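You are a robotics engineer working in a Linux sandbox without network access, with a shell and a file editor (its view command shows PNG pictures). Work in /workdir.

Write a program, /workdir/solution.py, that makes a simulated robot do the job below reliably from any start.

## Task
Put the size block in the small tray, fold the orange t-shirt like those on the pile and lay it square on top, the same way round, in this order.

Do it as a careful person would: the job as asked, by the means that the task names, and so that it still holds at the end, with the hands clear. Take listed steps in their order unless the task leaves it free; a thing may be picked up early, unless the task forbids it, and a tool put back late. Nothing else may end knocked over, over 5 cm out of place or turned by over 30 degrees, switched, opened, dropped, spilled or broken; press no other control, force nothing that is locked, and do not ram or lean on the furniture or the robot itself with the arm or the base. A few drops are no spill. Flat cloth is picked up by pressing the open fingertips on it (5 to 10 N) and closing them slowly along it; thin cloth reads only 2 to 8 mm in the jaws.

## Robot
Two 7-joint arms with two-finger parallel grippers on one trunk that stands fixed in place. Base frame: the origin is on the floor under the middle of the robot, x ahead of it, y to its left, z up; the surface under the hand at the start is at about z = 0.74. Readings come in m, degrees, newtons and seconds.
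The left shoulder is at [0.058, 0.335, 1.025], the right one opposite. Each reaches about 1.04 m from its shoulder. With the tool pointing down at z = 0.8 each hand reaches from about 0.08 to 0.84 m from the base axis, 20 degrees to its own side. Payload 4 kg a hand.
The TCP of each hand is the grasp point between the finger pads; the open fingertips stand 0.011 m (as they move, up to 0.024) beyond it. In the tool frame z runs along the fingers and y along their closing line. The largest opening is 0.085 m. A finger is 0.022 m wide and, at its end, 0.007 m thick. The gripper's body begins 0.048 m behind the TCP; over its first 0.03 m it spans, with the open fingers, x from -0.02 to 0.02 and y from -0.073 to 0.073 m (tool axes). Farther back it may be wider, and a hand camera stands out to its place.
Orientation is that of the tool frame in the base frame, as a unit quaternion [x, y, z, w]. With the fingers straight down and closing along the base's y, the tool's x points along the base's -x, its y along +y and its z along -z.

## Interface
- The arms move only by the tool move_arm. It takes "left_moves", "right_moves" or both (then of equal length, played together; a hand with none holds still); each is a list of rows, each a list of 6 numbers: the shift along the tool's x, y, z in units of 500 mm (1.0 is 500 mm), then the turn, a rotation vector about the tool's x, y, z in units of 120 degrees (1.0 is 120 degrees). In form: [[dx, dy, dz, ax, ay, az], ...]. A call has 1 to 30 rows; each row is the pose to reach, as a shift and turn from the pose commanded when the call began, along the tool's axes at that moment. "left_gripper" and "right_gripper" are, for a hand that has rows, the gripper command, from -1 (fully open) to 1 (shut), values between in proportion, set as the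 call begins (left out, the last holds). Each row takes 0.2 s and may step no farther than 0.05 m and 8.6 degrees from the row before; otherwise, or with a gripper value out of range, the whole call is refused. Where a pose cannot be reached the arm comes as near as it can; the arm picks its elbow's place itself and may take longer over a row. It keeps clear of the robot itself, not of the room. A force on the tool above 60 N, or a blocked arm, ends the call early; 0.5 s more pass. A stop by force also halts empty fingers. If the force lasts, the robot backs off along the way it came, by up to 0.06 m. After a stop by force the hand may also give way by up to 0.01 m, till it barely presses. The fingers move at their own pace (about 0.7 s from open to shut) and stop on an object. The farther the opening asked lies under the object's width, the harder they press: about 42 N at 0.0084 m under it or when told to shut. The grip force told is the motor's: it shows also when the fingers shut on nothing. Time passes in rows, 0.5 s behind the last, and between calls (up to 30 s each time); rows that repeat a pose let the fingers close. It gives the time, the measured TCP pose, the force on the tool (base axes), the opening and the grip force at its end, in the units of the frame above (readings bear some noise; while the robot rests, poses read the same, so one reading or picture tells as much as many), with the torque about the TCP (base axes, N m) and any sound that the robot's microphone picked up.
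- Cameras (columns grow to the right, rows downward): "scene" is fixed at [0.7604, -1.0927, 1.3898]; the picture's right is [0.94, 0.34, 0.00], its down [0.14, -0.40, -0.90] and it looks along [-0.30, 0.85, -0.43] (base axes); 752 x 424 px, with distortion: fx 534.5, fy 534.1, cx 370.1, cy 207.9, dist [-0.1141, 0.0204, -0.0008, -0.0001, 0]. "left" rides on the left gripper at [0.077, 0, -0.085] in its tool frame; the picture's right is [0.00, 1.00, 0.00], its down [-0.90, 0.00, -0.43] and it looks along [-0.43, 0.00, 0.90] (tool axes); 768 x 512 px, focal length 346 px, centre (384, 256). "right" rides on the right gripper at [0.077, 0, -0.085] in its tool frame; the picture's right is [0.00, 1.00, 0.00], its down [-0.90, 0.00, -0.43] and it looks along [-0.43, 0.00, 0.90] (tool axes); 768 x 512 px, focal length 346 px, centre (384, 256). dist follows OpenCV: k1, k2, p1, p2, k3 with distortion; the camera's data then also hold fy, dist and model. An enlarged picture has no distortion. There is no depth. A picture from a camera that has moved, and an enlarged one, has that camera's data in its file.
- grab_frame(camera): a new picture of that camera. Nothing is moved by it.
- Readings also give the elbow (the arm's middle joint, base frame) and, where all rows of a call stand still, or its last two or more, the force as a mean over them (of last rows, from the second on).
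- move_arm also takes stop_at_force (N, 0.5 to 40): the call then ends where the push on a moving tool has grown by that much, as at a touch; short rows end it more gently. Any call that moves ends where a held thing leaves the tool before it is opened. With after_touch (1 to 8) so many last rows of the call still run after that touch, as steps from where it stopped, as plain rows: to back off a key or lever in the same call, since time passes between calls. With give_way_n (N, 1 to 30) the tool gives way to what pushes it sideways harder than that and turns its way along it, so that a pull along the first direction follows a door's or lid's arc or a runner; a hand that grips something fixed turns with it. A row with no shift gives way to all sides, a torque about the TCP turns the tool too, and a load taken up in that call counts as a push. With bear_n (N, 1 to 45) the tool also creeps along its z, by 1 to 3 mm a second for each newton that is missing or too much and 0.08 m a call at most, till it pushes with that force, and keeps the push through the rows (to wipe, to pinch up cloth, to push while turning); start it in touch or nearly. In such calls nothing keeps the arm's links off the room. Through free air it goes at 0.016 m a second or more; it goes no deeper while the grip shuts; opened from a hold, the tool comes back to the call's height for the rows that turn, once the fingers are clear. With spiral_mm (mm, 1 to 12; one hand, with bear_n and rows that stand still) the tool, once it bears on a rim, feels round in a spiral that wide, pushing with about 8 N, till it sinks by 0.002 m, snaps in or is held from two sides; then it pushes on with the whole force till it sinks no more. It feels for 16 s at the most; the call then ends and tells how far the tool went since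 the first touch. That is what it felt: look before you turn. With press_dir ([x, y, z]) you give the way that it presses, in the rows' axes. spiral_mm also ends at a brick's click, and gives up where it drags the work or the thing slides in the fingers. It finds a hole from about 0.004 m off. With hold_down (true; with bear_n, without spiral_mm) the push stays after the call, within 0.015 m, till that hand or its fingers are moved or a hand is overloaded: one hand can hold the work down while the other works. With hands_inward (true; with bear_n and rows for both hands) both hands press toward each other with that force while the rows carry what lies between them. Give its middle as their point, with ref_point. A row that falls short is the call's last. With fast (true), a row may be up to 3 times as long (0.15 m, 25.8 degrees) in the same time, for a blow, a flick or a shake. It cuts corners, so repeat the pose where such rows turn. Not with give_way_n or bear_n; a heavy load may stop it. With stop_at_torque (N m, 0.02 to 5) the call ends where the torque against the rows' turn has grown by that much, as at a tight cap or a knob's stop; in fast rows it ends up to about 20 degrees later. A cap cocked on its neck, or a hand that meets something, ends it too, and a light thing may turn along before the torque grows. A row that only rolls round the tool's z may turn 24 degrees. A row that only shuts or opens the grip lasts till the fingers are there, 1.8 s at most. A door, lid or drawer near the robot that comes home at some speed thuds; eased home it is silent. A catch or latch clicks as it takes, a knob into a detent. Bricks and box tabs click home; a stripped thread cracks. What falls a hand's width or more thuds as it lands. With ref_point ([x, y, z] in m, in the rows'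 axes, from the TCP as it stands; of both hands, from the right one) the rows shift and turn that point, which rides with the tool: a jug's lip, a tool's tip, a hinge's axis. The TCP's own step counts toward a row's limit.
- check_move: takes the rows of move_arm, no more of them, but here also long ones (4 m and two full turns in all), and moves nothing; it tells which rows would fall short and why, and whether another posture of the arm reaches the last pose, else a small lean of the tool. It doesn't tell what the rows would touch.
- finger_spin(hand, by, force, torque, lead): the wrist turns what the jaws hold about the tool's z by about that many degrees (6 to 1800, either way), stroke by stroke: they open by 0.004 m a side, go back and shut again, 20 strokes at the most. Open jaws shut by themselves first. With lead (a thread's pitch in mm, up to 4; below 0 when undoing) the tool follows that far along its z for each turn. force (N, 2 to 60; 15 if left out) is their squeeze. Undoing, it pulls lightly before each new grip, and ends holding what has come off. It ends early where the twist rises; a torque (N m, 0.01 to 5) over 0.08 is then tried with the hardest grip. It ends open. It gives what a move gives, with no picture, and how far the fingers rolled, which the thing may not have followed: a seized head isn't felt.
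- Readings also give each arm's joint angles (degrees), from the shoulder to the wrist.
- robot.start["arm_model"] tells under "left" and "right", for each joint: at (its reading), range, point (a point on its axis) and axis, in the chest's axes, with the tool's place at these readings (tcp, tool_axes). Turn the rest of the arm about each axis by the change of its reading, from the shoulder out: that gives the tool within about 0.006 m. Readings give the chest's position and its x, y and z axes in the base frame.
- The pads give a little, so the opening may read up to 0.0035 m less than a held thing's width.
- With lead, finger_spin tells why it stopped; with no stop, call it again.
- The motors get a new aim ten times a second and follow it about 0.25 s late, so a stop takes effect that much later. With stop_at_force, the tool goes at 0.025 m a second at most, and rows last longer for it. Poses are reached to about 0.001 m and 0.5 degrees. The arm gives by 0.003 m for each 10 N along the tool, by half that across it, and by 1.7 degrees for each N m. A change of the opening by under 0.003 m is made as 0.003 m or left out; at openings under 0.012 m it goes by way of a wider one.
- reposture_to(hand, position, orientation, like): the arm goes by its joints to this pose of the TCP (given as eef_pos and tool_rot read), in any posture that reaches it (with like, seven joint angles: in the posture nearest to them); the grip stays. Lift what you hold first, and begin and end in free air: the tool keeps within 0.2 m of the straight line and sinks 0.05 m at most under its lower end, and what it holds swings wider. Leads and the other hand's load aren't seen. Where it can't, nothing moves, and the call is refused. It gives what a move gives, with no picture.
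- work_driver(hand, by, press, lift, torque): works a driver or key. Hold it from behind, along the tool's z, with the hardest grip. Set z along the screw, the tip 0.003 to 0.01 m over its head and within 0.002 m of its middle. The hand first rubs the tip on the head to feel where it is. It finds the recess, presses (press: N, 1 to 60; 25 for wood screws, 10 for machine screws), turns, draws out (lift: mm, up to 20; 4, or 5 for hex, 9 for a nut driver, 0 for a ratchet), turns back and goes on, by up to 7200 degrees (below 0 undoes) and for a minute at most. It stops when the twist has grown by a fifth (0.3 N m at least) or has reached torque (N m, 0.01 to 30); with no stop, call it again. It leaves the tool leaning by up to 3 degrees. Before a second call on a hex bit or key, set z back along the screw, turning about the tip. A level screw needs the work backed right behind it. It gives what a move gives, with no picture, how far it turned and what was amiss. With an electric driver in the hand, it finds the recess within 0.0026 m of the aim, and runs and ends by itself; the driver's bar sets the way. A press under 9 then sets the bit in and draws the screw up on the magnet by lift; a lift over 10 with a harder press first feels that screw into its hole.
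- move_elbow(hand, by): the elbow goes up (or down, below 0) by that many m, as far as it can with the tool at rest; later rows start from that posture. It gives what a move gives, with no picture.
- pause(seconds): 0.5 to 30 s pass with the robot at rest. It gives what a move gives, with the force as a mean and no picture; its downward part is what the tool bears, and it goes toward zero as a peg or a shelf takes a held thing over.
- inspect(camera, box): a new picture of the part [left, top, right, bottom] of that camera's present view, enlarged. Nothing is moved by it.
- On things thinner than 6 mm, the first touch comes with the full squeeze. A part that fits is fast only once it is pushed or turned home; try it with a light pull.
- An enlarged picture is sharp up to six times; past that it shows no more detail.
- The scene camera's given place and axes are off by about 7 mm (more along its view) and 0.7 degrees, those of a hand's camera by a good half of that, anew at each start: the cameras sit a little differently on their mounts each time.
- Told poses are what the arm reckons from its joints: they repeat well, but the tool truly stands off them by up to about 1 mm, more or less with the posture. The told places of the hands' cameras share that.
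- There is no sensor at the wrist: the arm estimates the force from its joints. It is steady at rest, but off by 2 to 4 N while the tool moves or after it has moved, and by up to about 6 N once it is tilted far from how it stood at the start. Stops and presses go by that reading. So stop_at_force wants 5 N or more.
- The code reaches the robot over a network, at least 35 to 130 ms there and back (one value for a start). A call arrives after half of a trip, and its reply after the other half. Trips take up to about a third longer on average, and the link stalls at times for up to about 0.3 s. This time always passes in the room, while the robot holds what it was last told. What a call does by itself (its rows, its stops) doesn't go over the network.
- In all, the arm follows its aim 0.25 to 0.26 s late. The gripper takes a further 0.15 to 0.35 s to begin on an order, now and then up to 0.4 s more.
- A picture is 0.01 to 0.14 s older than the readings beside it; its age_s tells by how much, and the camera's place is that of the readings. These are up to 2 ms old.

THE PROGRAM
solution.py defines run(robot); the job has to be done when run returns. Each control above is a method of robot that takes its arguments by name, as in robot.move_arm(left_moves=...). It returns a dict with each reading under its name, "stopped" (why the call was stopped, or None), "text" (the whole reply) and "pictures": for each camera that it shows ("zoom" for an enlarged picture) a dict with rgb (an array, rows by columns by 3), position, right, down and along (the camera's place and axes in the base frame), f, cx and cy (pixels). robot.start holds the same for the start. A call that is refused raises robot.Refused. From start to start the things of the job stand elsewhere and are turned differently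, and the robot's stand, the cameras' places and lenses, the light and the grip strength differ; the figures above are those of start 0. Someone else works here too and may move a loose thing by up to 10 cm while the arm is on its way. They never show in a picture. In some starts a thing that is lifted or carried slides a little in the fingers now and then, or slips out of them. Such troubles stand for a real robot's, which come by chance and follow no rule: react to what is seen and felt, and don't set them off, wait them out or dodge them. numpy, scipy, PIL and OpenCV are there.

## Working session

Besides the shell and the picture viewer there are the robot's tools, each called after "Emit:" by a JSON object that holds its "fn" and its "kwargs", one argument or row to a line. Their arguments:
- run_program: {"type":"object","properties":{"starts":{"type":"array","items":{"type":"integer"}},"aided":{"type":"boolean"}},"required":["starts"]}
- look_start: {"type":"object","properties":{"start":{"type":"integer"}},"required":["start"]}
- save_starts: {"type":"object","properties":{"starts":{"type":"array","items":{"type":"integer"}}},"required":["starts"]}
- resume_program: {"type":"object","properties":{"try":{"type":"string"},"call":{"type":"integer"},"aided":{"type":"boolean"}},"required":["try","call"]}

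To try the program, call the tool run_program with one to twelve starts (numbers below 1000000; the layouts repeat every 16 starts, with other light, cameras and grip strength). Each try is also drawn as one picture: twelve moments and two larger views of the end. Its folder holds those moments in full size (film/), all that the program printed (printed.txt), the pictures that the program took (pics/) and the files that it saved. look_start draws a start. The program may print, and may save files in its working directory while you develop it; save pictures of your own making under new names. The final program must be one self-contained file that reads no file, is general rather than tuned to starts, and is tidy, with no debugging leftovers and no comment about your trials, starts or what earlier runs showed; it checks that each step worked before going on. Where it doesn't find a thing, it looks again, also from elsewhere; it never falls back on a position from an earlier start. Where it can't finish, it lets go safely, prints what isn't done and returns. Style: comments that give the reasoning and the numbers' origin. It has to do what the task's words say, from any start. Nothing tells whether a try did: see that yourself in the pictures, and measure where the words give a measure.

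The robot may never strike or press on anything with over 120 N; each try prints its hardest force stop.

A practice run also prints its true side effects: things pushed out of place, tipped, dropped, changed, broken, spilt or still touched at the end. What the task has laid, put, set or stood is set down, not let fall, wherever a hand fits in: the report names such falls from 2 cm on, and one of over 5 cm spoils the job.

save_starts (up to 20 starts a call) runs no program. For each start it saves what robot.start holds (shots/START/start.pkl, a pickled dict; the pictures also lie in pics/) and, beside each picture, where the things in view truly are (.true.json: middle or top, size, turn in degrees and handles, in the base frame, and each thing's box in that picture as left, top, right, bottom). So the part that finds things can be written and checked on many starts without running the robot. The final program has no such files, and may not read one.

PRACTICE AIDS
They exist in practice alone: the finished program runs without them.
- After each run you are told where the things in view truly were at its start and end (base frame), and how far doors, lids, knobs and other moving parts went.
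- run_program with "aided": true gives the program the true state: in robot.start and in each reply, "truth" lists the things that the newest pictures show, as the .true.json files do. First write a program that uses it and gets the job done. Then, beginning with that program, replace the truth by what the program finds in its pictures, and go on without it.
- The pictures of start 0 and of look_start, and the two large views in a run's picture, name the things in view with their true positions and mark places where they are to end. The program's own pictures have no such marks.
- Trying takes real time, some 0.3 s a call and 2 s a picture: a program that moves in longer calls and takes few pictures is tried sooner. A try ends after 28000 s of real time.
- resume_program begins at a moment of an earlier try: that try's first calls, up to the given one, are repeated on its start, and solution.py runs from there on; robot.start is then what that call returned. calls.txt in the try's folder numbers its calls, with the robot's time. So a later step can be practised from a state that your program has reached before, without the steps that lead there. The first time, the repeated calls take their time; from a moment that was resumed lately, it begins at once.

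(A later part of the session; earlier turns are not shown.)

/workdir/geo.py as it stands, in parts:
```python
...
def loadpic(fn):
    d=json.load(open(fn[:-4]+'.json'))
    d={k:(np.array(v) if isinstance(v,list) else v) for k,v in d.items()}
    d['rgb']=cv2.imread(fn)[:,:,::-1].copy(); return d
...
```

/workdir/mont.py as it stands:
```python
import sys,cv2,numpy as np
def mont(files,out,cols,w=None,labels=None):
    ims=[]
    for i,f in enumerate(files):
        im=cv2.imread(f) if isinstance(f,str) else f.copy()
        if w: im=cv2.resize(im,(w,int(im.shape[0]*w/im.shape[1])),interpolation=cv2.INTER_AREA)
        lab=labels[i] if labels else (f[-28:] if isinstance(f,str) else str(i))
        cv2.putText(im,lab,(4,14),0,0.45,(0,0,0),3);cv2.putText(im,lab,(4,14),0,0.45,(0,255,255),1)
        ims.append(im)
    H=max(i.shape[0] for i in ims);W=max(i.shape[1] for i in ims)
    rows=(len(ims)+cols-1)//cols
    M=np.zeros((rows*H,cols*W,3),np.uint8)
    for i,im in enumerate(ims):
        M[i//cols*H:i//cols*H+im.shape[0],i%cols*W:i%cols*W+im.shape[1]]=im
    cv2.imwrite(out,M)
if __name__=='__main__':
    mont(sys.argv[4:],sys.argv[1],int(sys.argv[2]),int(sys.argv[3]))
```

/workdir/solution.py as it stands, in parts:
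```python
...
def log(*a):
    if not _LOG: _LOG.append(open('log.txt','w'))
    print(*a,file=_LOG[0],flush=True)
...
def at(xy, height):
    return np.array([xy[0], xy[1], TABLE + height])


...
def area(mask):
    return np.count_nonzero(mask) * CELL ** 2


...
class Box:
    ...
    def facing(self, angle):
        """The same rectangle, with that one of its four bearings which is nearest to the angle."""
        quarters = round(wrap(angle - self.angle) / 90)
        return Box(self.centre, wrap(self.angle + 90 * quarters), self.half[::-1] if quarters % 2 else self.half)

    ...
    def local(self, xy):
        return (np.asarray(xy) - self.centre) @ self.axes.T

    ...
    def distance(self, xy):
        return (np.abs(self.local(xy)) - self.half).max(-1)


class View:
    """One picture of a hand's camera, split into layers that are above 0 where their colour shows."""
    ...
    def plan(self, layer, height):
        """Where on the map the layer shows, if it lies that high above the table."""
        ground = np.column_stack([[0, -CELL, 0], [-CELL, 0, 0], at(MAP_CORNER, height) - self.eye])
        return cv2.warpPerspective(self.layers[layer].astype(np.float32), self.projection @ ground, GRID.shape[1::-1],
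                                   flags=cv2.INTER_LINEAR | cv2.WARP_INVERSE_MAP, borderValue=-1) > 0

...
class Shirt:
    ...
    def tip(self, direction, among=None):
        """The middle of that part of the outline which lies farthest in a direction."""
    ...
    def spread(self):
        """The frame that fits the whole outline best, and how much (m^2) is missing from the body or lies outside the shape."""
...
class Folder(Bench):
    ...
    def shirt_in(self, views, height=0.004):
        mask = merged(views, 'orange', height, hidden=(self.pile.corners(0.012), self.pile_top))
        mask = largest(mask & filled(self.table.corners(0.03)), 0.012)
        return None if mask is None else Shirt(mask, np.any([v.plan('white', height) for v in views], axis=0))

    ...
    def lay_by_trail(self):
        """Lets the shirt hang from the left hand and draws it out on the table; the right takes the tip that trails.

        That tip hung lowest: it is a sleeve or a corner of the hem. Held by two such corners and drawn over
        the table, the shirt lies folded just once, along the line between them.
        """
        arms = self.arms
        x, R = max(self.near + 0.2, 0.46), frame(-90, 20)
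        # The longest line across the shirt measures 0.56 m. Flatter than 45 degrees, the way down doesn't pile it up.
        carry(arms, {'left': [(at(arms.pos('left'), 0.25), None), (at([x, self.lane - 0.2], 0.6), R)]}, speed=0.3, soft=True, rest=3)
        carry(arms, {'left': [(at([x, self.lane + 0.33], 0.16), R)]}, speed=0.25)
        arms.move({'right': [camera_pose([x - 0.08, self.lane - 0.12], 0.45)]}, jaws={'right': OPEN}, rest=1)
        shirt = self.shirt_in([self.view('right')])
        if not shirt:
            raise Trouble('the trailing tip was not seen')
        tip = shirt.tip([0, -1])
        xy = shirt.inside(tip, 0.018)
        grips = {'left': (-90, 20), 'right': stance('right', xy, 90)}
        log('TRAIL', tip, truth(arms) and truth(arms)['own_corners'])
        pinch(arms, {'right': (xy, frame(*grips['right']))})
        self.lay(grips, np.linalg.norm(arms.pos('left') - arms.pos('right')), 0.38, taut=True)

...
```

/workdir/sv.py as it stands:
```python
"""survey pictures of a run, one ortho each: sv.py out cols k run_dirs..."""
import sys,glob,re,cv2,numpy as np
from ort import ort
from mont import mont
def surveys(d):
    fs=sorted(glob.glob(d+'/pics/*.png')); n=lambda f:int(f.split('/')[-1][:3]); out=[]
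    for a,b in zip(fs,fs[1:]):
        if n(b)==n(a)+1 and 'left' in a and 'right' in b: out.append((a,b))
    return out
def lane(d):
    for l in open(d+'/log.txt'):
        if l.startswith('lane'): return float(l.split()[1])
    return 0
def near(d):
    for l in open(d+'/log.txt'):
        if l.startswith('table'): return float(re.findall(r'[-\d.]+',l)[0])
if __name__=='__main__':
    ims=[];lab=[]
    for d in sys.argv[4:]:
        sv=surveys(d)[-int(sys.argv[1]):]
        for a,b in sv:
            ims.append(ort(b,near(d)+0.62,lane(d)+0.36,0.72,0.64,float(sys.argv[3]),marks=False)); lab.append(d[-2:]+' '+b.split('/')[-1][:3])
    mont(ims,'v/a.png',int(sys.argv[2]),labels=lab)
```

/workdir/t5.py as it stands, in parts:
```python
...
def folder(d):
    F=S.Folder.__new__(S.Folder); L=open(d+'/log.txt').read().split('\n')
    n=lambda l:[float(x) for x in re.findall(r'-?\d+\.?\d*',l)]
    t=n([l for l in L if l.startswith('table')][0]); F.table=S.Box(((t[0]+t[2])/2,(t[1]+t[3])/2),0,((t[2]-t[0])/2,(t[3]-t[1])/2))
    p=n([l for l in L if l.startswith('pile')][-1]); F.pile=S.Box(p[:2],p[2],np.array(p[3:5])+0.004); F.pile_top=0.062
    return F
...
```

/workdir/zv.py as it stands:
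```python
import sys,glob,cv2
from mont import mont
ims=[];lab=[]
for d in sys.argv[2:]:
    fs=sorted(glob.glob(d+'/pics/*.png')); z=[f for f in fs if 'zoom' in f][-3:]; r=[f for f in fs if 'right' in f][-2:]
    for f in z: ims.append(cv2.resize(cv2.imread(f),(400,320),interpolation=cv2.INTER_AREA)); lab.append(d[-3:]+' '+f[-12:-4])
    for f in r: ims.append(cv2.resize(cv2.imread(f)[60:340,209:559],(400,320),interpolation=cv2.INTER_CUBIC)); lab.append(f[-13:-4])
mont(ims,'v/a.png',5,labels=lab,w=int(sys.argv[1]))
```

View /workdir/v/b.png

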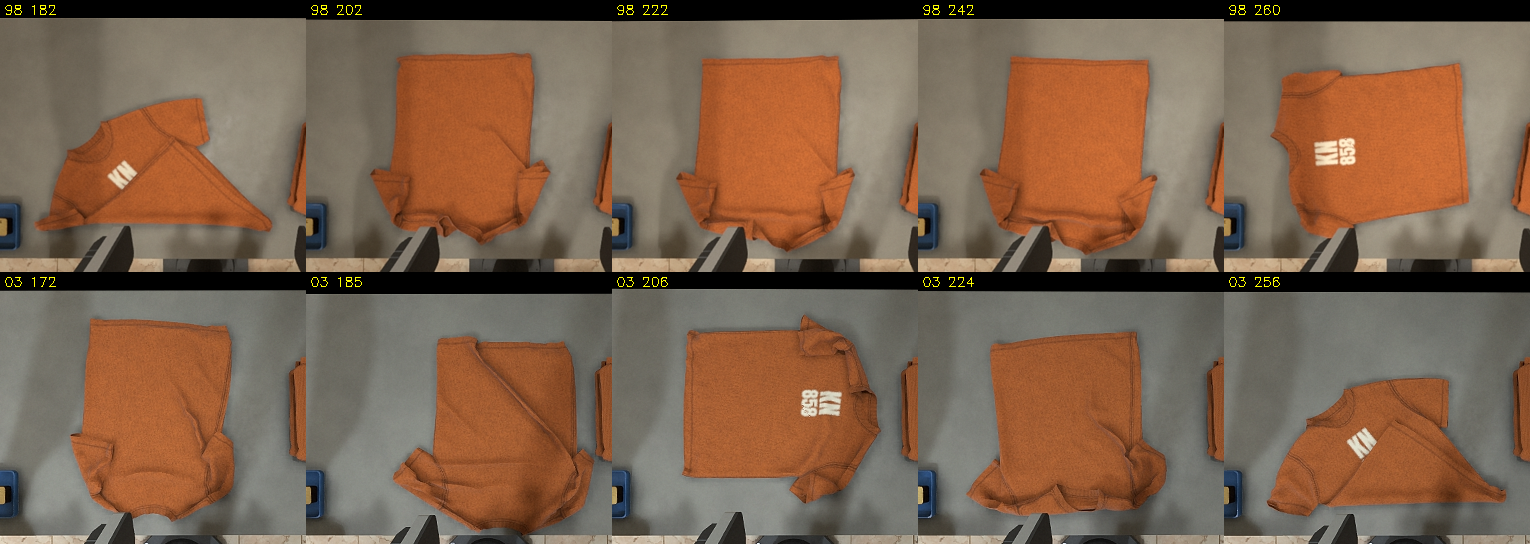

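```bash
cd /workdir && sed -i "s/r=\[f for f in fs if 'right' in f\]\[-2:\]/r=[f for f in fs if 'right' in f][-int(__import__('os').environ.get('E',2)):][:2]/" zv.py && E=5 python zv.py 360 runs/025_start{97,104,106,107}
```

```text
(no output)
```

View /workdir/v/a.png

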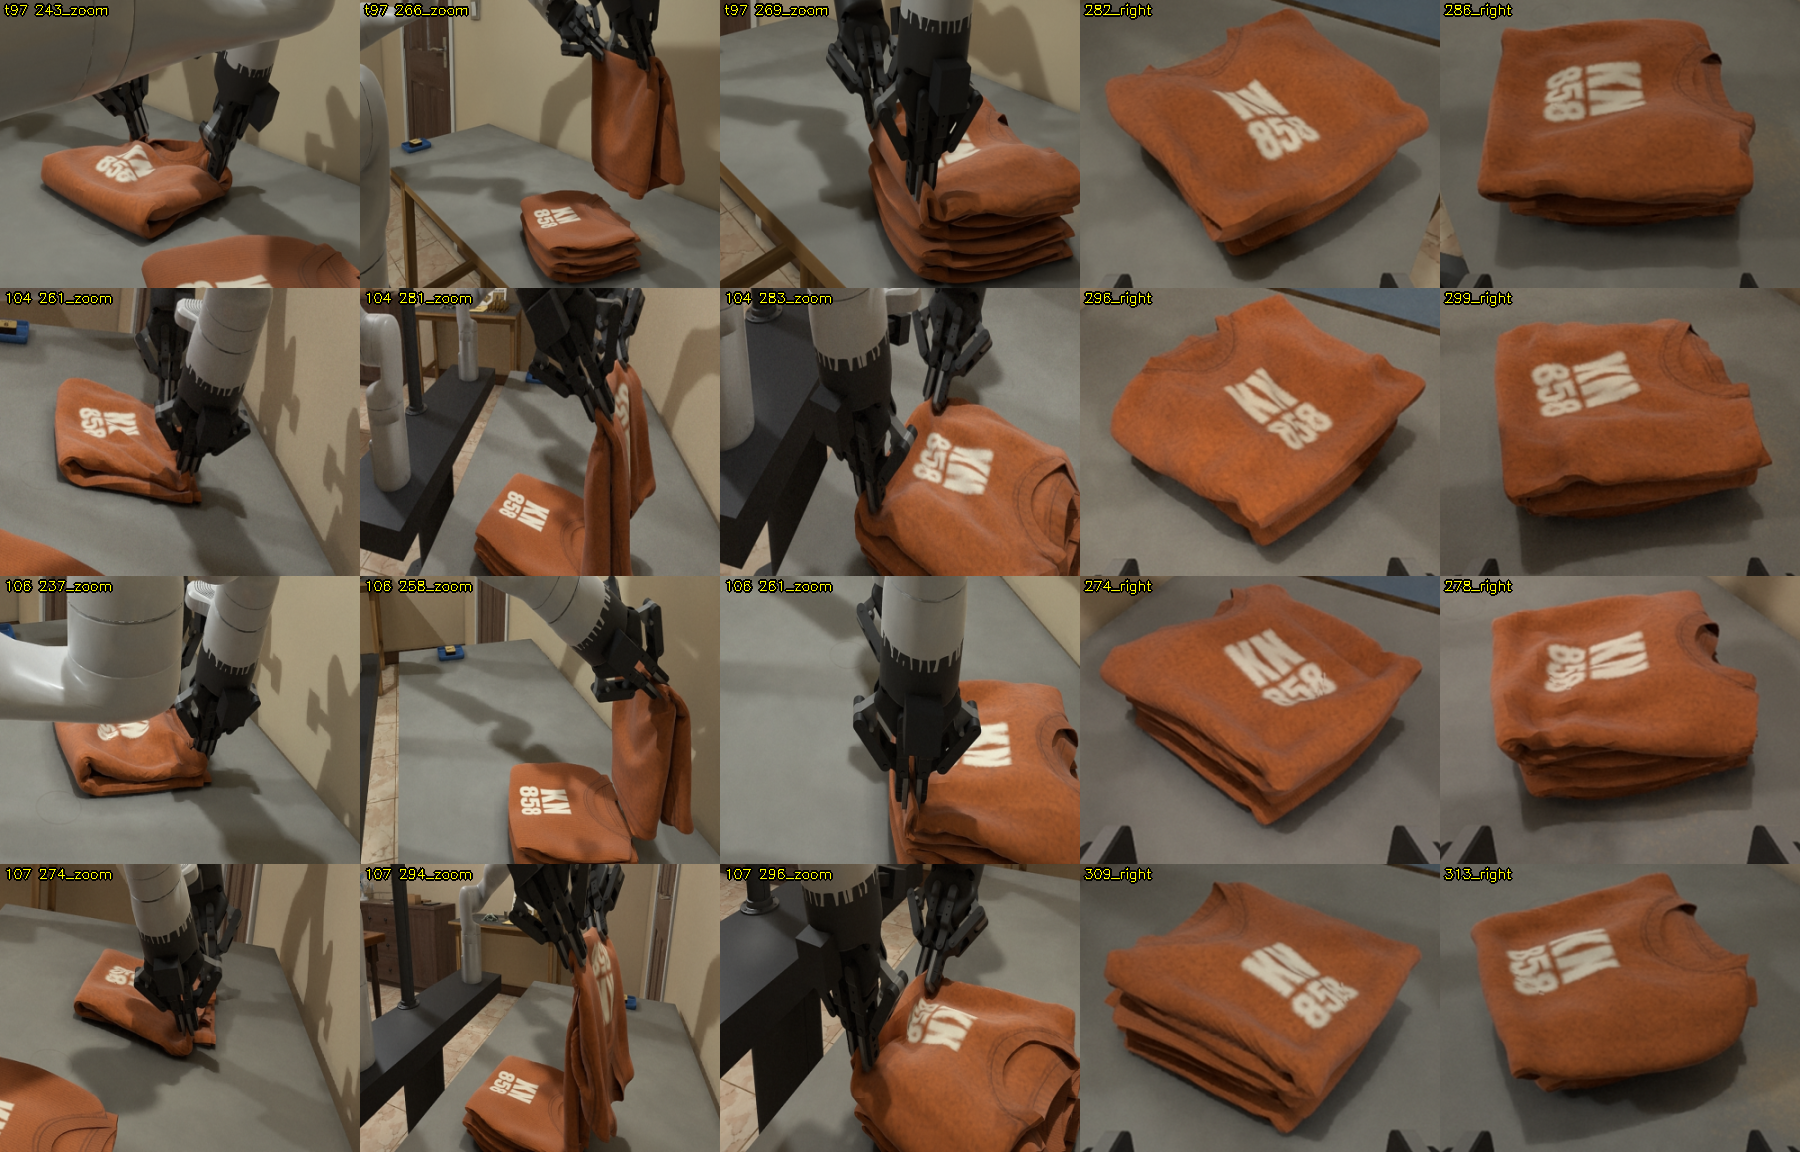

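```bash
cd /workdir && cat ort.py geo.py | head -60; cat > st.py <<'E'
"""stereo height maps of the end views: st.py offset dirs (offset: index from the end of the first of three top views)"""
import sys,glob,cv2,numpy as np
import solution as S
from geo import loadpic
from t5 import folder
from mont import mont
def height(files,c,n=170,step=0.002,zs=np.arange(0.04,0.125,0.002),win=9):
    V=[(S.View(loadpic(f),0.085),cv2.imread(f).astype(np.float32)[...,2]+cv2.imread(f).astype(np.float32)[...,1]) for f in files]
    sc=[]; k=2
    for z in zs:
        W=[]
        for v,g in V:
            ground=np.column_stack([[0,-step/k,0],[-step/k,0,0],S.at(c+n*step/2,z)-v.eye])
            w=cv2.warpPerspective(g,v.projection@ground,(n*k,n*k),flags=cv2.INTER_LINEAR|cv2.WARP_INVERSE_MAP)
            w=cv2.GaussianBlur(w,(0,0),0.8)-cv2.GaussianBlur(w,(0,0),4); W.append(w/np.sqrt(cv2.GaussianBlur(w*w,(0,0),6)+1e-3))
        sc.append(cv2.GaussianBlur(sum(W[i]*W[j] for i in range(len(W)) for j in range(i)),(0,0),6))
    return zs[np.argmax(sc,0)][::k,::k]
if __name__=='__main__':
  ims=[];lab=[]
  for d in sys.argv[2:]:
    F=folder(d); fs=[f for f in sorted(glob.glob(d+'/pics/*.png')) if 'right' in f]
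    for o in map(int,sys.argv[1].split(',')):
        H=height(fs[-o:][:3],F.pile.centre)
        g=F.pile.centre+0.17-0.002*np.moveaxis(np.indices(H.shape),0,-1); m=F.pile.distance(g)<-0.025
        print(d,o,'pct',np.percentile(H[m],[2,10,50,90,98]).round(3),'std %.4f'%H[m].std())
        im=cv2.applyColorMap(((H-0.05)/0.06*255).clip(0,255).astype(np.uint8),cv2.COLORMAP_JET); im[F.pile.distance(g)>0.012]=0
        ims.append(cv2.resize(im,(340,340),interpolation=cv2.INTER_NEAREST)); lab.append(d[-3:]+' %d'%o)
  mont(ims,'v/a.png',4,labels=lab)
E
python st.py 8,3 runs/025_start{97,104,106,107}
```

```text
import sys,glob,cv2,numpy as np
from geo import loadpic,project
from mont import mont
def ort(f,x1=0.95,y1=0.35,w=0.8,h=0.7,k=2.0,z=0.004,marks=True):
    p=loadpic(f); n=500*k
    X,Y=np.meshgrid(x1-np.arange(int(h*n))/n,y1-np.arange(int(w*n))/n,indexing='ij')
    uv=project(p,np.dstack([X,Y,X*0+0.74+z]))[0].astype('f4')
    o=cv2.remap(p['rgb'],np.clip(uv,-9,2000),None,cv2.INTER_CUBIC)[:,:,::-1].copy()
    if marks:
      for x in np.arange(0,1.2,0.1):
        for y in np.arange(-0.9,0.9,0.1):
            cv2.drawMarker(o,(int(round((y1-y)*n)),int(round((x1-x)*n))),(255,255,255),cv2.MARKER_CROSS,7)
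    return o
if __name__=='__main__':
    a=sys.argv; x1,y1,w,h,k=map(float,a[1].split(','))
    mont([ort(f,x1,y1,w,h,k) for f in a[3:]],'/workdir/v/a.png',int(a[2]),labels=[f[5:] for f in a[3:]])
import numpy as np, cv2, json, pickle
def loadpic(fn):
    d=json.load(open(fn[:-4]+'.json'))
    d={k:(np.array(v) if isinstance(v,list) else v) for k,v in d.items()}
    d['rgb']=cv2.imread(fn)[:,:,::-1].copy(); return d
def project(pic,P):
    P=np.asarray(P,float); d=P-pic['position']
    z=d@pic['along']; x=d@pic['right']/z; y=d@pic['down']/z
    if 'dist' in pic and pic['dist'] is not None:
        k1,k2,p1,p2,k3=pic['dist']; r2=x*x+y*y; g=1+k1*r2+k2*r2*r2+k3*r2**3
        x,y=x*g+2*p1*x*y+p2*(r2+2*x*x), y*g+p1*(r2+2*y*y)+2*p2*x*y
    return np.stack([pic['cx']+pic['f']*x,pic['cy']+pic.get('fy',pic['f'])*y],-1),z
def ortho(pic,z=0.742,xr=(0.1,1.1),yr=(-0.9,0.7),res=0.002):
    xs=np.arange(xr[1],xr[0],-res); ys=np.arange(yr[1],yr[0],-res)
    X,Y=np.meshgrid(xs,ys,indexing='ij'); uv,d=project(pic,np.stack([X,Y,np.full_like(X,z)],-1))
    uv[d<0.02]=-10
    return cv2.remap(pic['rgb'],uv[...,0].astype('f4'),uv[...,1].astype('f4'),cv2.INTER_LINEAR)
runs/025_start97 8 pct [0.068 0.07  0.08  0.09  0.094] std 0.0071
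runs/025_start97 3 pct [0.066 0.068 0.076 0.084 0.086] std 0.0056
runs/025_start104 8 pct [0.068 0.07  0.078 0.088 0.09 ] std 0.0057
runs/025_start104 3 pct [0.066 0.07  0.076 0.086 0.09 ] std 0.0065
runs/025_start106 8 pct [0.078 0.08  0.086 0.096 0.114] std 0.0078
runs/025_start106 3 pct [0.076 0.08  0.084 0.09  0.092] std 0.0046
runs/025_start107 8 pct [0.078 0.082 0.086 0.094 0.096] std 0.0046
runs/025_start107 3 pct [0.074 0.078 0.084 0.09  0.092] std 0.0048
```

```bash
cd /workdir && python - <<'E'
import solution as S, numpy as np, glob
from geo import loadpic
from t5 import folder
from sv import surveys
np.set_printoptions(precision=3,suppress=True)
for d in ['runs/025_start%d'%s for s in (96,98,103,107,101)]:
    F=folder(d); n=sum(l.startswith('SHIRT') for l in open(d+'/log.txt'))
    for a,b in surveys(d)[-10:]:
        views=[S.View(loadpic(f),0.085) for f in (a,b)]
        sh=F.shirt_in(views)
        if sh is None or S.area(sh.mask)<0.09: continue
        pose,am=sh.spread()
        w=[v.plan('white',0.004)&(sh.field<-0.015) for v in views]
        if len(sh.marks): print(d[-3:],b[-13:-10],'area %.3f am %.4f'%(S.area(sh.mask),am),[x.sum() for x in w],(w[0]&w[1]).sum(),[(x&v.plan('clear',0.004)).sum() for x,v in zip(w,views)],pose.local(sh.marks.mean(0)))
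E
grep -n "" runs/025_start107/log.txt | grep -A32 BUNDLE | cut -c1-220
```

```text
t96 182 area 0.165 am 0.0001 [np.int64(1128), np.int64(1129)] 744 [np.int64(1128), np.int64(1129)] [0.167 0.005]
t96 187 area 0.165 am 0.0001 [np.int64(1142), np.int64(1141)] 737 [np.int64(1142), np.int64(1141)] [0.167 0.006]
t96 204 area 0.157 am 0.0059 [np.int64(1), np.int64(0)] 0 [np.int64(0), np.int64(0)] [ 0.063 -0.059]
t96 222 area 0.167 am 0.0011 [np.int64(0), np.int64(9)] 0 [np.int64(0), np.int64(0)] [0.045 0.095]
t98 182 area 0.101 am 0.0551 [np.int64(574), np.int64(550)] 370 [np.int64(574), np.int64(550)] [0.13  0.009]
t98 222 area 0.146 am 0.0051 [np.int64(0), np.int64(16)] 0 [np.int64(0), np.int64(0)] [0.057 0.086]
t98 242 area 0.148 am 0.0033 [np.int64(0), np.int64(77)] 0 [np.int64(0), np.int64(0)] [0.061 0.082]
t98 260 area 0.148 am 0.0051 [np.int64(1155), np.int64(1125)] 753 [np.int64(1155), np.int64(1125)] [0.159 0.004]
103 151 area 0.098 am 0.0572 [np.int64(60), np.int64(43)] 42 [np.int64(60), np.int64(43)] [0.111 0.002]
103 185 area 0.152 am 0.0030 [np.int64(104), np.int64(0)] 0 [np.int64(0), np.int64(0)] [ 0.042 -0.032]
103 206 area 0.152 am 0.0038 [np.int64(1085), np.int64(1086)] 941 [np.int64(1085), np.int64(1086)] [ 0.142 -0.003]
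103 256 area 0.111 am 0.0360 [np.int64(615), np.int64(605)] 584 [np.int64(615), np.int64(605)] [ 0.238 -0.054]
107 252 area 0.127 am 0.0262 [np.int64(0), np.int64(19)] 0 [np.int64(0), np.int64(0)] [0.025 0.037]
101 150 area 0.096 am 0.0497 [np.int64(44), np.int64(39)] 0 [np.int64(44), np.int64(39)] [ 0.186 -0.051]
220:BUNDLE [ 0.378 -0.018] -4.1206787390563875 [0.206 0.216] out 0.00892574742364853
221:   455.2 w2475 repose  |l 0.408 0.220 1.212 F2.5 w85.3 q-58,24,-120,86,40,93,-55 s42 |r 0.409 -0.059 1.212 F-0.1 w85.3 q-78,-19,-97,72,-10,84,-24 s-36
222:   459.3 w2480 repose  |l 0.408 0.220 1.212 F1.3 w85.3 q-58,24,-120,86,40,93,-55 s42 |r 0.410 -0.059 1.212 F-0.6 w85.3 q-4,21,-82,72,43,97,-68 s35
223:   462.5 w2485 move 5 rows  |l 0.644 0.198 0.849 F0.3 w55.2 q-32,96,-109,64,63,86,64 s110 |r 0.626 0.043 0.851 F0.3 w55.2 q8,74,-80,53,68,82,23 s75
224:   465.5 w2487 elbow 0.189  |l 0.643 0.197 0.849 F1.0 w55.2 q-30,71,-55,64,7,66,94 s52 |r 0.626 0.042 0.852 F0.4 w55.2 q8,74,-80,53,68,82,23 s76
225:   466.6 w2493 move 2 rows  |l 0.645 0.197 0.779 F0.5 w55.2 q-29,77,-54,64,9,61,98 s53 |r 0.625 0.042 0.778 F0.2 w55.2 q7,80,-78,56,71,76,21 s76
226:   468.3 w2511 hold None  |l 0.645 0.195 0.771 F3.4 w55.2 q-29,78,-53,65,9,60,98 s53 |r 0.624 0.039 0.769 F2.5 w55.6 q6,81,-77,58,72,75,21 s75
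227:   471.0 w2547 hold 0.0  |l 0.645 0.193 0.773 F8.2 w6.3 q-29,77,-53,65,9,60,98 s52 |r 0.625 0.038 0.771 F7.0 w7.6 q6,80,-77,58,72,75,21 s75
228:   stop -0.05079999998958586 0.1 0
229:   stop 0.03920000001041414 0.22 21
230:   stop 0.03920000001041414 0.2958999999791717 27
231:   473.4 w2573 move 8 rows  |l 0.766 0.181 1.048 F0.6 w6.1 q-24,62,-62,44,6,69,103 s56 |r 0.745 0.027 1.046 F-1.8 w6.7 q15,61,-74,37,77,82,35 s68
232:   stop 0.0 0.2958999999791717 6
233:   stop 0.10574737429137572 0.2958999999791717 30
234:   479.2 w2625 move 26 rows  |l 0.693 -0.273 1.051 F0.9 w6.1 q23,61,-45,36,13,44,72 s42 |r 0.672 -0.429 1.050 F0.1 w6.7 q-55,59,-99,82,71,72,53 s79
235:   stop 0.10574737429137572 0.25389999997917173 27
236:   stop 0.04574737429137572 0.20589999997917174 9
237:   stop 0.0 0.17530000000000004 0
238:   stop -0.08074737429137571 0.09530000000000004 0
239:   stop -0.09874737429137571 0.08530000000000004 0
240:   482.3 w2658 move 11 rows  |l 0.497 -0.251 0.844 F1.9 w6.1 q16,66,-49,73,7,28,59 s44 |r 0.480 -0.404 0.843 F0.7 w6.7 q-60,70,-89,105,64,76,40 s76
241:   483.9 w2672 hold 0.04  |l 0.497 -0.251 0.844 F1.5 w39.9 q16,66,-49,73,7,28,60 s45 |r 0.480 -0.404 0.843 F0.5 w39.7 q-60,70,-89,105,64,76,40 s76
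242:   485.6 w2681 move 2 rows  |l 0.498 -0.251 0.913 F0.2 w39.9 q16,60,-50,71,6,34,57 s43 |r 0.480 -0.405 0.912 F-0.4 w39.7 q-60,65,-95,100,58,83,43 s77
243:   486.6 w2682 move 1 rows  |l 0.497 -0.252 0.992 F0.3 w39.9 q16,54,-50,66,4,43,53 s42 |r 0.480 -0.405 0.991 F-0.1 w39.7 q-60,59,-100,92,51,91,46 s77
244:   490.3 w2684 move 10 rows  |l 0.379 0.580 1.202 F-1.0 w39.9 q-63,9,-25,70,-2,94,38 s6 |r 0.476 -0.279 1.037 F-1.2 w84.8 q-53,25,-85,103,36,64,-42 s33
245:   493.4 w2687 elbow -0.044  |l 0.379 0.579 1.202 F-0.1 w39.9 q-94,28,-91,69,28,100,12 s47 |r 0.476 -0.279 1.037 F-1.2 w84.8 q-53,25,-85,103,36,64,-42 s33
246:   495.4 w2689 move 3 rows  |l 0.380 0.581 1.200 F-0.7 w39.9 q-94,28,-91,69,27,99,12 s48 |r 0.477 -0.399 1.037 F-0.5 w84.8 q-72,31,-91,103,39,65,-27 s42
247:   497.5 w2691 move 3 rows  |l 0.380 0.580 1.200 F-0.3 w39.9 q-94,28,-91,69,27,99,12 s48 |r 0.485 -0.340 1.137 F0.4 w84.8 q-64,25,-93,87,32,80,-28 s38
248:END 1050 [-0.009  0.006] [-0.013 -0.015] [0.002 0.013] {'name': 'orange t-shirt', 'centre': [0.572, -0.336, 0.815], 'corners': [[0.452, -0.418, 0.817], [0.667, -0.448, 0.809], [0.697, -0.247, 0.813], [0.476, -0.227, 
249:   501.3 w2695 move 5 rows  |l 0.380 0.581 1.200 F0.7 w39.9 q-94,28,-91,69,27,99,12 s48 |r 0.466 -0.127 0.931 F-1.7 w84.8 q46,48,-20,91,59,94,-150 s16
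250:   505.1 w2699 elbow -0.081  |l 0.380 0.580 1.200 F0.5 w39.9 q-94,28,-91,69,27,99,12 s48 |r 0.466 -0.127 0.931 F-3.4 w84.8 q92,60,62,93,8,64,-105 s-50
251:   514.8 w2707 move 9 rows  |l 0.380 0.580 1.200 F0.3 w39.9 q-94,28,-91,69,27,99,12 s48 |r 0.464 -0.552 0.931 F0.1 w84.8 q-90,65,-62,87,174,-66,-75 s54
252:   518.4 w2712 move 4 rows  |l 0.380 0.580 1.200 F1.0 w39.9 q-94,28,-91,69,27,99,12 s48 |r 0.641 -0.305 0.885 F-0.4 w39.9 q28,35,35,102,144,-27,-160 s-20
```

View /workdir/v/a.png

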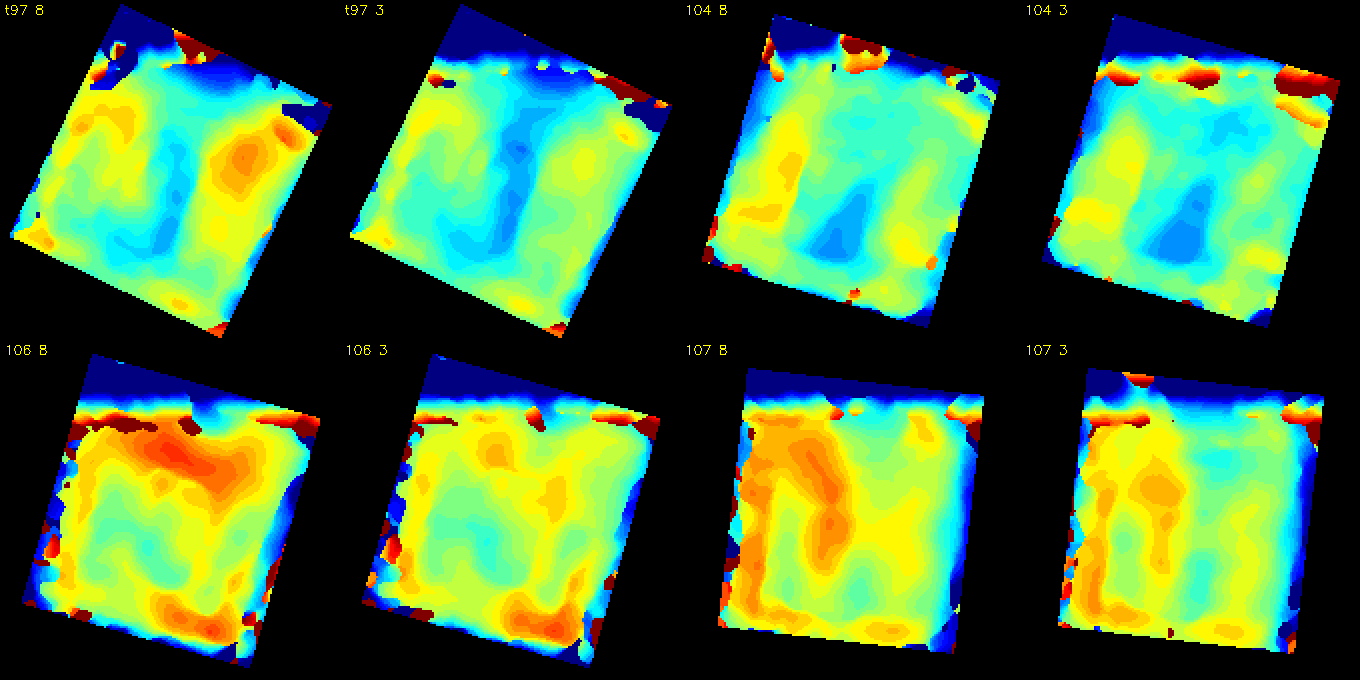

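```bash
cd /workdir && cat > endm.py <<'E'
"""true end measures in the frame of the measured pile: endm.py dirs"""
import sys,ast,re,numpy as np
import solution as S
from t5 import folder
np.set_printoptions(precision=3,suppress=True,linewidth=200)
for d in sys.argv[1:]:
    L=open(d+'/log.txt').read().split('\n'); F=folder(d); P=F.pile.facing(0)
    for l in [l for l in L if l.startswith('END') and '{' in l][-1:]:
        t=ast.literal_eval(l[l.index('{'):]); c=P.local(np.array(t['corners'])[:,:2]); o=P.local(np.array(t['own_corners'])[:,:2])
        print(d[-3:],'half',P.half,'corners',(c*1000).round().astype(int).tolist(),'neck',P.local(t['neck'][:2]),t['neck'][2],'hem',(o[:2]*1000).round().astype(int).tolist(),'top',t['top_z'])
E
python endm.py runs/025_start{97,100,104,106,107,105}; grep -h -E '^(half|side|   roll)' runs/025_start{97,100,104,106,107}/log.txt | sed 's/np.float64//g' | cut -c1-150; grep -A14 -m1 '^END' runs/025_start106/log.txt | cut -c1-160 | tail -11
```

```text
t97 half [0.117 0.106] corners [[-120, -102], [94, -122], [101, 115], [-111, 114]] neck [0.112 0.011] 0.804 hem [[89, 52], [73, -60]] top 0.835
100 half [0.116 0.105] corners [[-113, 104], [-113, -105], [94, -96], [93, 131]] neck [0.081 0.019] 0.804 hem [[54, 24], [49, -48]] top 0.841
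104 half [0.117 0.106] corners [[-110, -113], [110, -110], [79, 129], [-110, 106]] neck [0.102 0.01 ] 0.827 hem [[97, 12], [101, -86]] top 0.835
106 half [0.118 0.107] corners [[-117, -89], [80, -123], [107, 114], [-118, 90]] neck [ 0.102 -0.014] 0.804 hem [[65, 19], [91, -29]] top 0.838
107 half [0.118 0.107] corners [[-126, -93], [92, -101], [99, 104], [-123, 98]] neck [ 0.099 -0.008] 0.81 hem [[94, 27], [104, -65]] top 0.835
105 half [0.118 0.107] corners [[-110, 102], [-121, -87], [99, -122], [118, 102]] neck [ 0.121 -0.008] 0.804 hem [[69, 74], [69, -56]] top 0.838
side left tip [0.144 0.264] corner [0.459 0.17 ] {'left': ((1.878900733100295), 20), 'right': ((21.878900733100295), 35)} {'left': 0.0, 'right': -40.0
side right tip [ 0.11  -0.212] corner [ 0.467 -0.148] {'right': ((1.878900733100295), 20), 'left': ((-18.121099266899705), 35)} {'right': 0.0, 'left':
half 0.0807983272480318 {'left': (-0.2198299562521762), 'right': (-0.212984961183513)} 0.2240282807492656
   roll 12
side left tip [0.156 0.199] corner [0.477 0.171] {'left': ((1.6349294069376583), 20), 'right': ((21.63492940693766), 35)} {'left': 0.0, 'right': -40.0
side right tip [ 0.152 -0.248] corner [ 0.481 -0.134] {'right': ((1.6349294069376583), 20), 'left': ((-18.36507059306234), 35)} {'right': 0.0, 'left':
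half 0.08065033070011325 {'left': (-0.20368706829116298), 'right': (-0.21821751120274455)} 0.22091242087836535
   roll 12
side left tip [0.081 0.166] corner [0.461 0.166] {'left': ((-2.644495686382726), 20), 'right': ((17.355504313617274), 35)} {'left': 0.0, 'right': -40.
side right tip [ 0.113 -0.179] corner [ 0.478 -0.159] {'right': ((-2.644495686382726), 20), 'left': ((-22.644495686382726), 35)} {'right': 0.0, 'left'
half 0.08310446994435064 {'left': (-0.22294546294578485), 'right': (-0.21877122965958645)} 0.22619514158885995
   roll 0
side left tip [0.123 0.219] corner [0.476 0.158] {'left': ((-3.77221490254675), 20), 'right': ((16.22778509745325), 35)} {'left': 0.0, 'right': -40.0}
side right tip [ 0.125 -0.211] corner [ 0.492 -0.158] {'right': ((-3.77221490254675), 20), 'left': ((-23.77221490254675), 35)} {'right': 0.0, 'left': 
half 0.06814974334899136 {'left': (-0.220515708330292), 'right': (-0.21875501292452057)} 0.22386376537484468
   roll 0
side left tip [0.127 0.231] corner [0.482 0.16 ] {'left': ((-3.4099248607509764), 20), 'right': ((16.590075139249024), 35)} {'left': 0.0, 'right': -40
side right tip [ 0.128 -0.249] corner [ 0.481 -0.152] {'right': ((-3.4099248607509764), 25), 'left': ((-23.409924860750976), 35)} {'right': 0.0, 'left
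half 0.07477362763106697 {'left': (-0.2327787441641657), 'right': (-0.21182281029825764)} 0.2320938583090441
   roll 18
   431.7 w2294 elbow 0.201  |l 0.381 0.580 1.200 F0.6 w40.9 q-93,27,-90,69,27,99,13 s46 |r 0.469 -0.637 0.932 F2.8 w85.1 q-85,67,-53,68,-9,82,110 s48
   435.2 w2297 move 5 rows  |l 0.381 0.580 1.200 F0.9 w40.9 q-93,27,-90,69,27,99,13 s46 |r 0.651 -0.401 0.883 F2.1 w40.1 q17,36,32,100,-32,26,17 s-18
   436.5 w2312 move 4 rows  |l 0.380 0.580 1.200 F0.9 w40.9 q-93,27,-90,69,27,99,13 s46 |r 0.651 -0.401 0.836 F8.5 w40.1 q12,40,26,102,-36,18,20 s-16
   437.6 w2324 move 2 rows  |l 0.381 0.580 1.200 F0.8 w40.9 q-93,27,-90,69,27,99,13 s46 |r 0.650 -0.400 0.880 F2.7 w40.1 q16,36,31,100,-32,26,16 s-18
   438.4 w2325 move 1 rows  |l 0.381 0.580 1.200 F0.7 w40.9 q-93,27,-90,69,27,99,13 s46 |r 0.629 -0.476 0.883 F2.7 w40.1 q2,34,25,101,-33,26,27 s-14
   439.7 w2336 move 4 rows  |l 0.381 0.580 1.200 F1.0 w40.9 q-93,27,-90,69,27,99,13 s46 |r 0.630 -0.479 0.835 F7.8 w40.1 q-2,39,19,103,-39,18,33 s-12
   440.7 w2346 move 2 rows  |l 0.381 0.580 1.200 F0.7 w40.9 q-93,27,-90,69,27,99,13 s46 |r 0.628 -0.477 0.881 F1.9 w40.1 q3,34,26,101,-34,26,28 s-14
   441.5 w2347 move 1 rows  |l 0.381 0.580 1.200 F0.6 w40.9 q-93,27,-90,69,27,99,13 s46 |r 0.552 -0.456 0.884 F2.2 w40.1 q2,25,22,117,-35,17,32 s-9
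   442.8 w2357 move 4 rows  |l 0.380 0.580 1.200 F0.6 w40.9 q-93,27,-90,69,27,99,13 s46 |r 0.552 -0.456 0.835 F11.1 w40.1 q-7,31,9,119,-40,6,38 s-4
   443.8 w2369 move 2 rows  |l 0.381 0.580 1.200 F0.8 w40.9 q-93,27,-90,69,27,99,13 s46 |r 0.551 -0.454 0.881 F2.2 w40.1 q4,26,24,117,-38,17,35 s-11
   444.6 w2370 move 1 rows  |l 0.380 0.580 1.200 F0.8 w40.9 q-93,27,-90,69,27,99,13 s46 |r 0.574 -0.380 0.883 F1.9 w40.1 q23,28,34,115,-34,19,18 s-16
```

```bash
cd /workdir && cat > cre.py <<'E'
"""crease positions of the strips: cre.py k dirs (k: index of the flat survey from the end)"""
import sys,re,numpy as np
import solution as S
from geo import loadpic
from t5 import folder
from sv import surveys
np.set_printoptions(precision=3,suppress=True,linewidth=200)
for d in sys.argv[1:]:
    L=open(d+'/log.txt').read(); 
    if 'STRIP' not in L: continue
    F=folder(d); sh=[]
    for a,b in surveys(d)[-9:]:
        s=F.shirt_in([S.View(loadpic(f),0.085) for f in (a,b)],0.007)
        if s is not None: sh.append(s)
    i=max(i for i,s in enumerate(sh) if S.area(s.mask)>0.142); pose=sh[i].spread()[0]
    for side in (1,-1):
        lo=pose.local(sh[i].edge)*[1,side]; down,out=pose.axes[0],side*pose.axes[1]
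        t=[pose.local(sh[i].tip(out-k*down,lo[:,0]<0.16))*[1,side] for k in (0.3,0.7)]
        ls=pose.local(sh[i+2].edge)*[1,side]
        print(d[-3:],'%2d'%side,'tips',t[0],t[1],'crease',np.array([ls[np.abs(ls[:,0]-x)<0.015,1].max() for x in (0.045,0.08,0.13,0.2,0.25,0.35,0.45)]))
E
python cre.py runs/024_start{87,92} runs/025_start{96,97,100,102,104,105,106,107}
```

```text
t87  1 tips [0.135 0.223] [0.084 0.2  ] crease [0.11  0.112 0.108 0.107 0.104 0.089 0.08 ]
t87 -1 tips [0.107 0.213] [0.092 0.207] crease [0.109 0.11  0.106 0.104 0.101 0.099 0.1  ]
t92  1 tips [0.129 0.184] [0.075 0.166] crease [0.125 0.127 0.116 0.111 0.11  0.102 0.089]
t92 -1 tips [0.14  0.234] [0.128 0.225] crease [0.121 0.121 0.117 0.111 0.11  0.101 0.095]
t96  1 tips [0.081 0.223] [0.08  0.222] crease [0.112 0.112 0.104 0.101 0.1   0.093 0.086]
t96 -1 tips [0.125 0.235] [0.116 0.23 ] crease [0.112 0.114 0.109 0.107 0.106 0.099 0.096]
t97  1 tips [0.144 0.262] [0.138 0.259] crease [0.108 0.109 0.11  0.109 0.11  0.105 0.092]
t97 -1 tips [0.116 0.215] [0.112 0.213] crease [0.112 0.112 0.11  0.107 0.108 0.103 0.098]
100  1 tips [0.154 0.194] [0.098 0.161] crease [0.096 0.117 0.114 0.1   0.101 0.096 0.091]
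100 -1 tips [0.151 0.258] [0.14  0.252] crease [0.114 0.116 0.116 0.114 0.113 0.106 0.08 ]
102  1 tips [0.158 0.234] [0.09  0.201] crease [0.128 0.126 0.122 0.118 0.116 0.098 0.082]
102 -1 tips [0.118 0.239] [0.112 0.235] crease [0.11  0.11  0.108 0.106 0.108 0.11  0.108]
104  1 tips [0.091 0.171] [0.08  0.165] crease [0.12  0.12  0.111 0.105 0.101 0.088 0.076]
104 -1 tips [0.096 0.183] [0.088 0.181] crease [0.122 0.125 0.119 0.113 0.113 0.112 0.108]
105  1 tips [0.119 0.267] [0.114 0.264] crease [0.112 0.111 0.11  0.104 0.102 0.099 0.086]
105 -1 tips [0.13  0.227] [0.13  0.227] crease [0.106 0.109 0.113 0.112 0.111 0.109 0.104]
106  1 tips [0.122 0.217] [0.09  0.202] crease [0.098 0.097 0.094 0.09  0.09  0.087 0.085]
106 -1 tips [0.116 0.211] [0.094 0.203] crease [0.105 0.105 0.105 0.101 0.102 0.101 0.102]
107  1 tips [0.129 0.23 ] [0.087 0.206] crease [0.107 0.107 0.101 0.095 0.093 0.084 0.077]
107 -1 tips [0.138 0.269] [0.138 0.268] crease [0.109 0.112 0.11  0.11  0.11  0.103 0.099]
```

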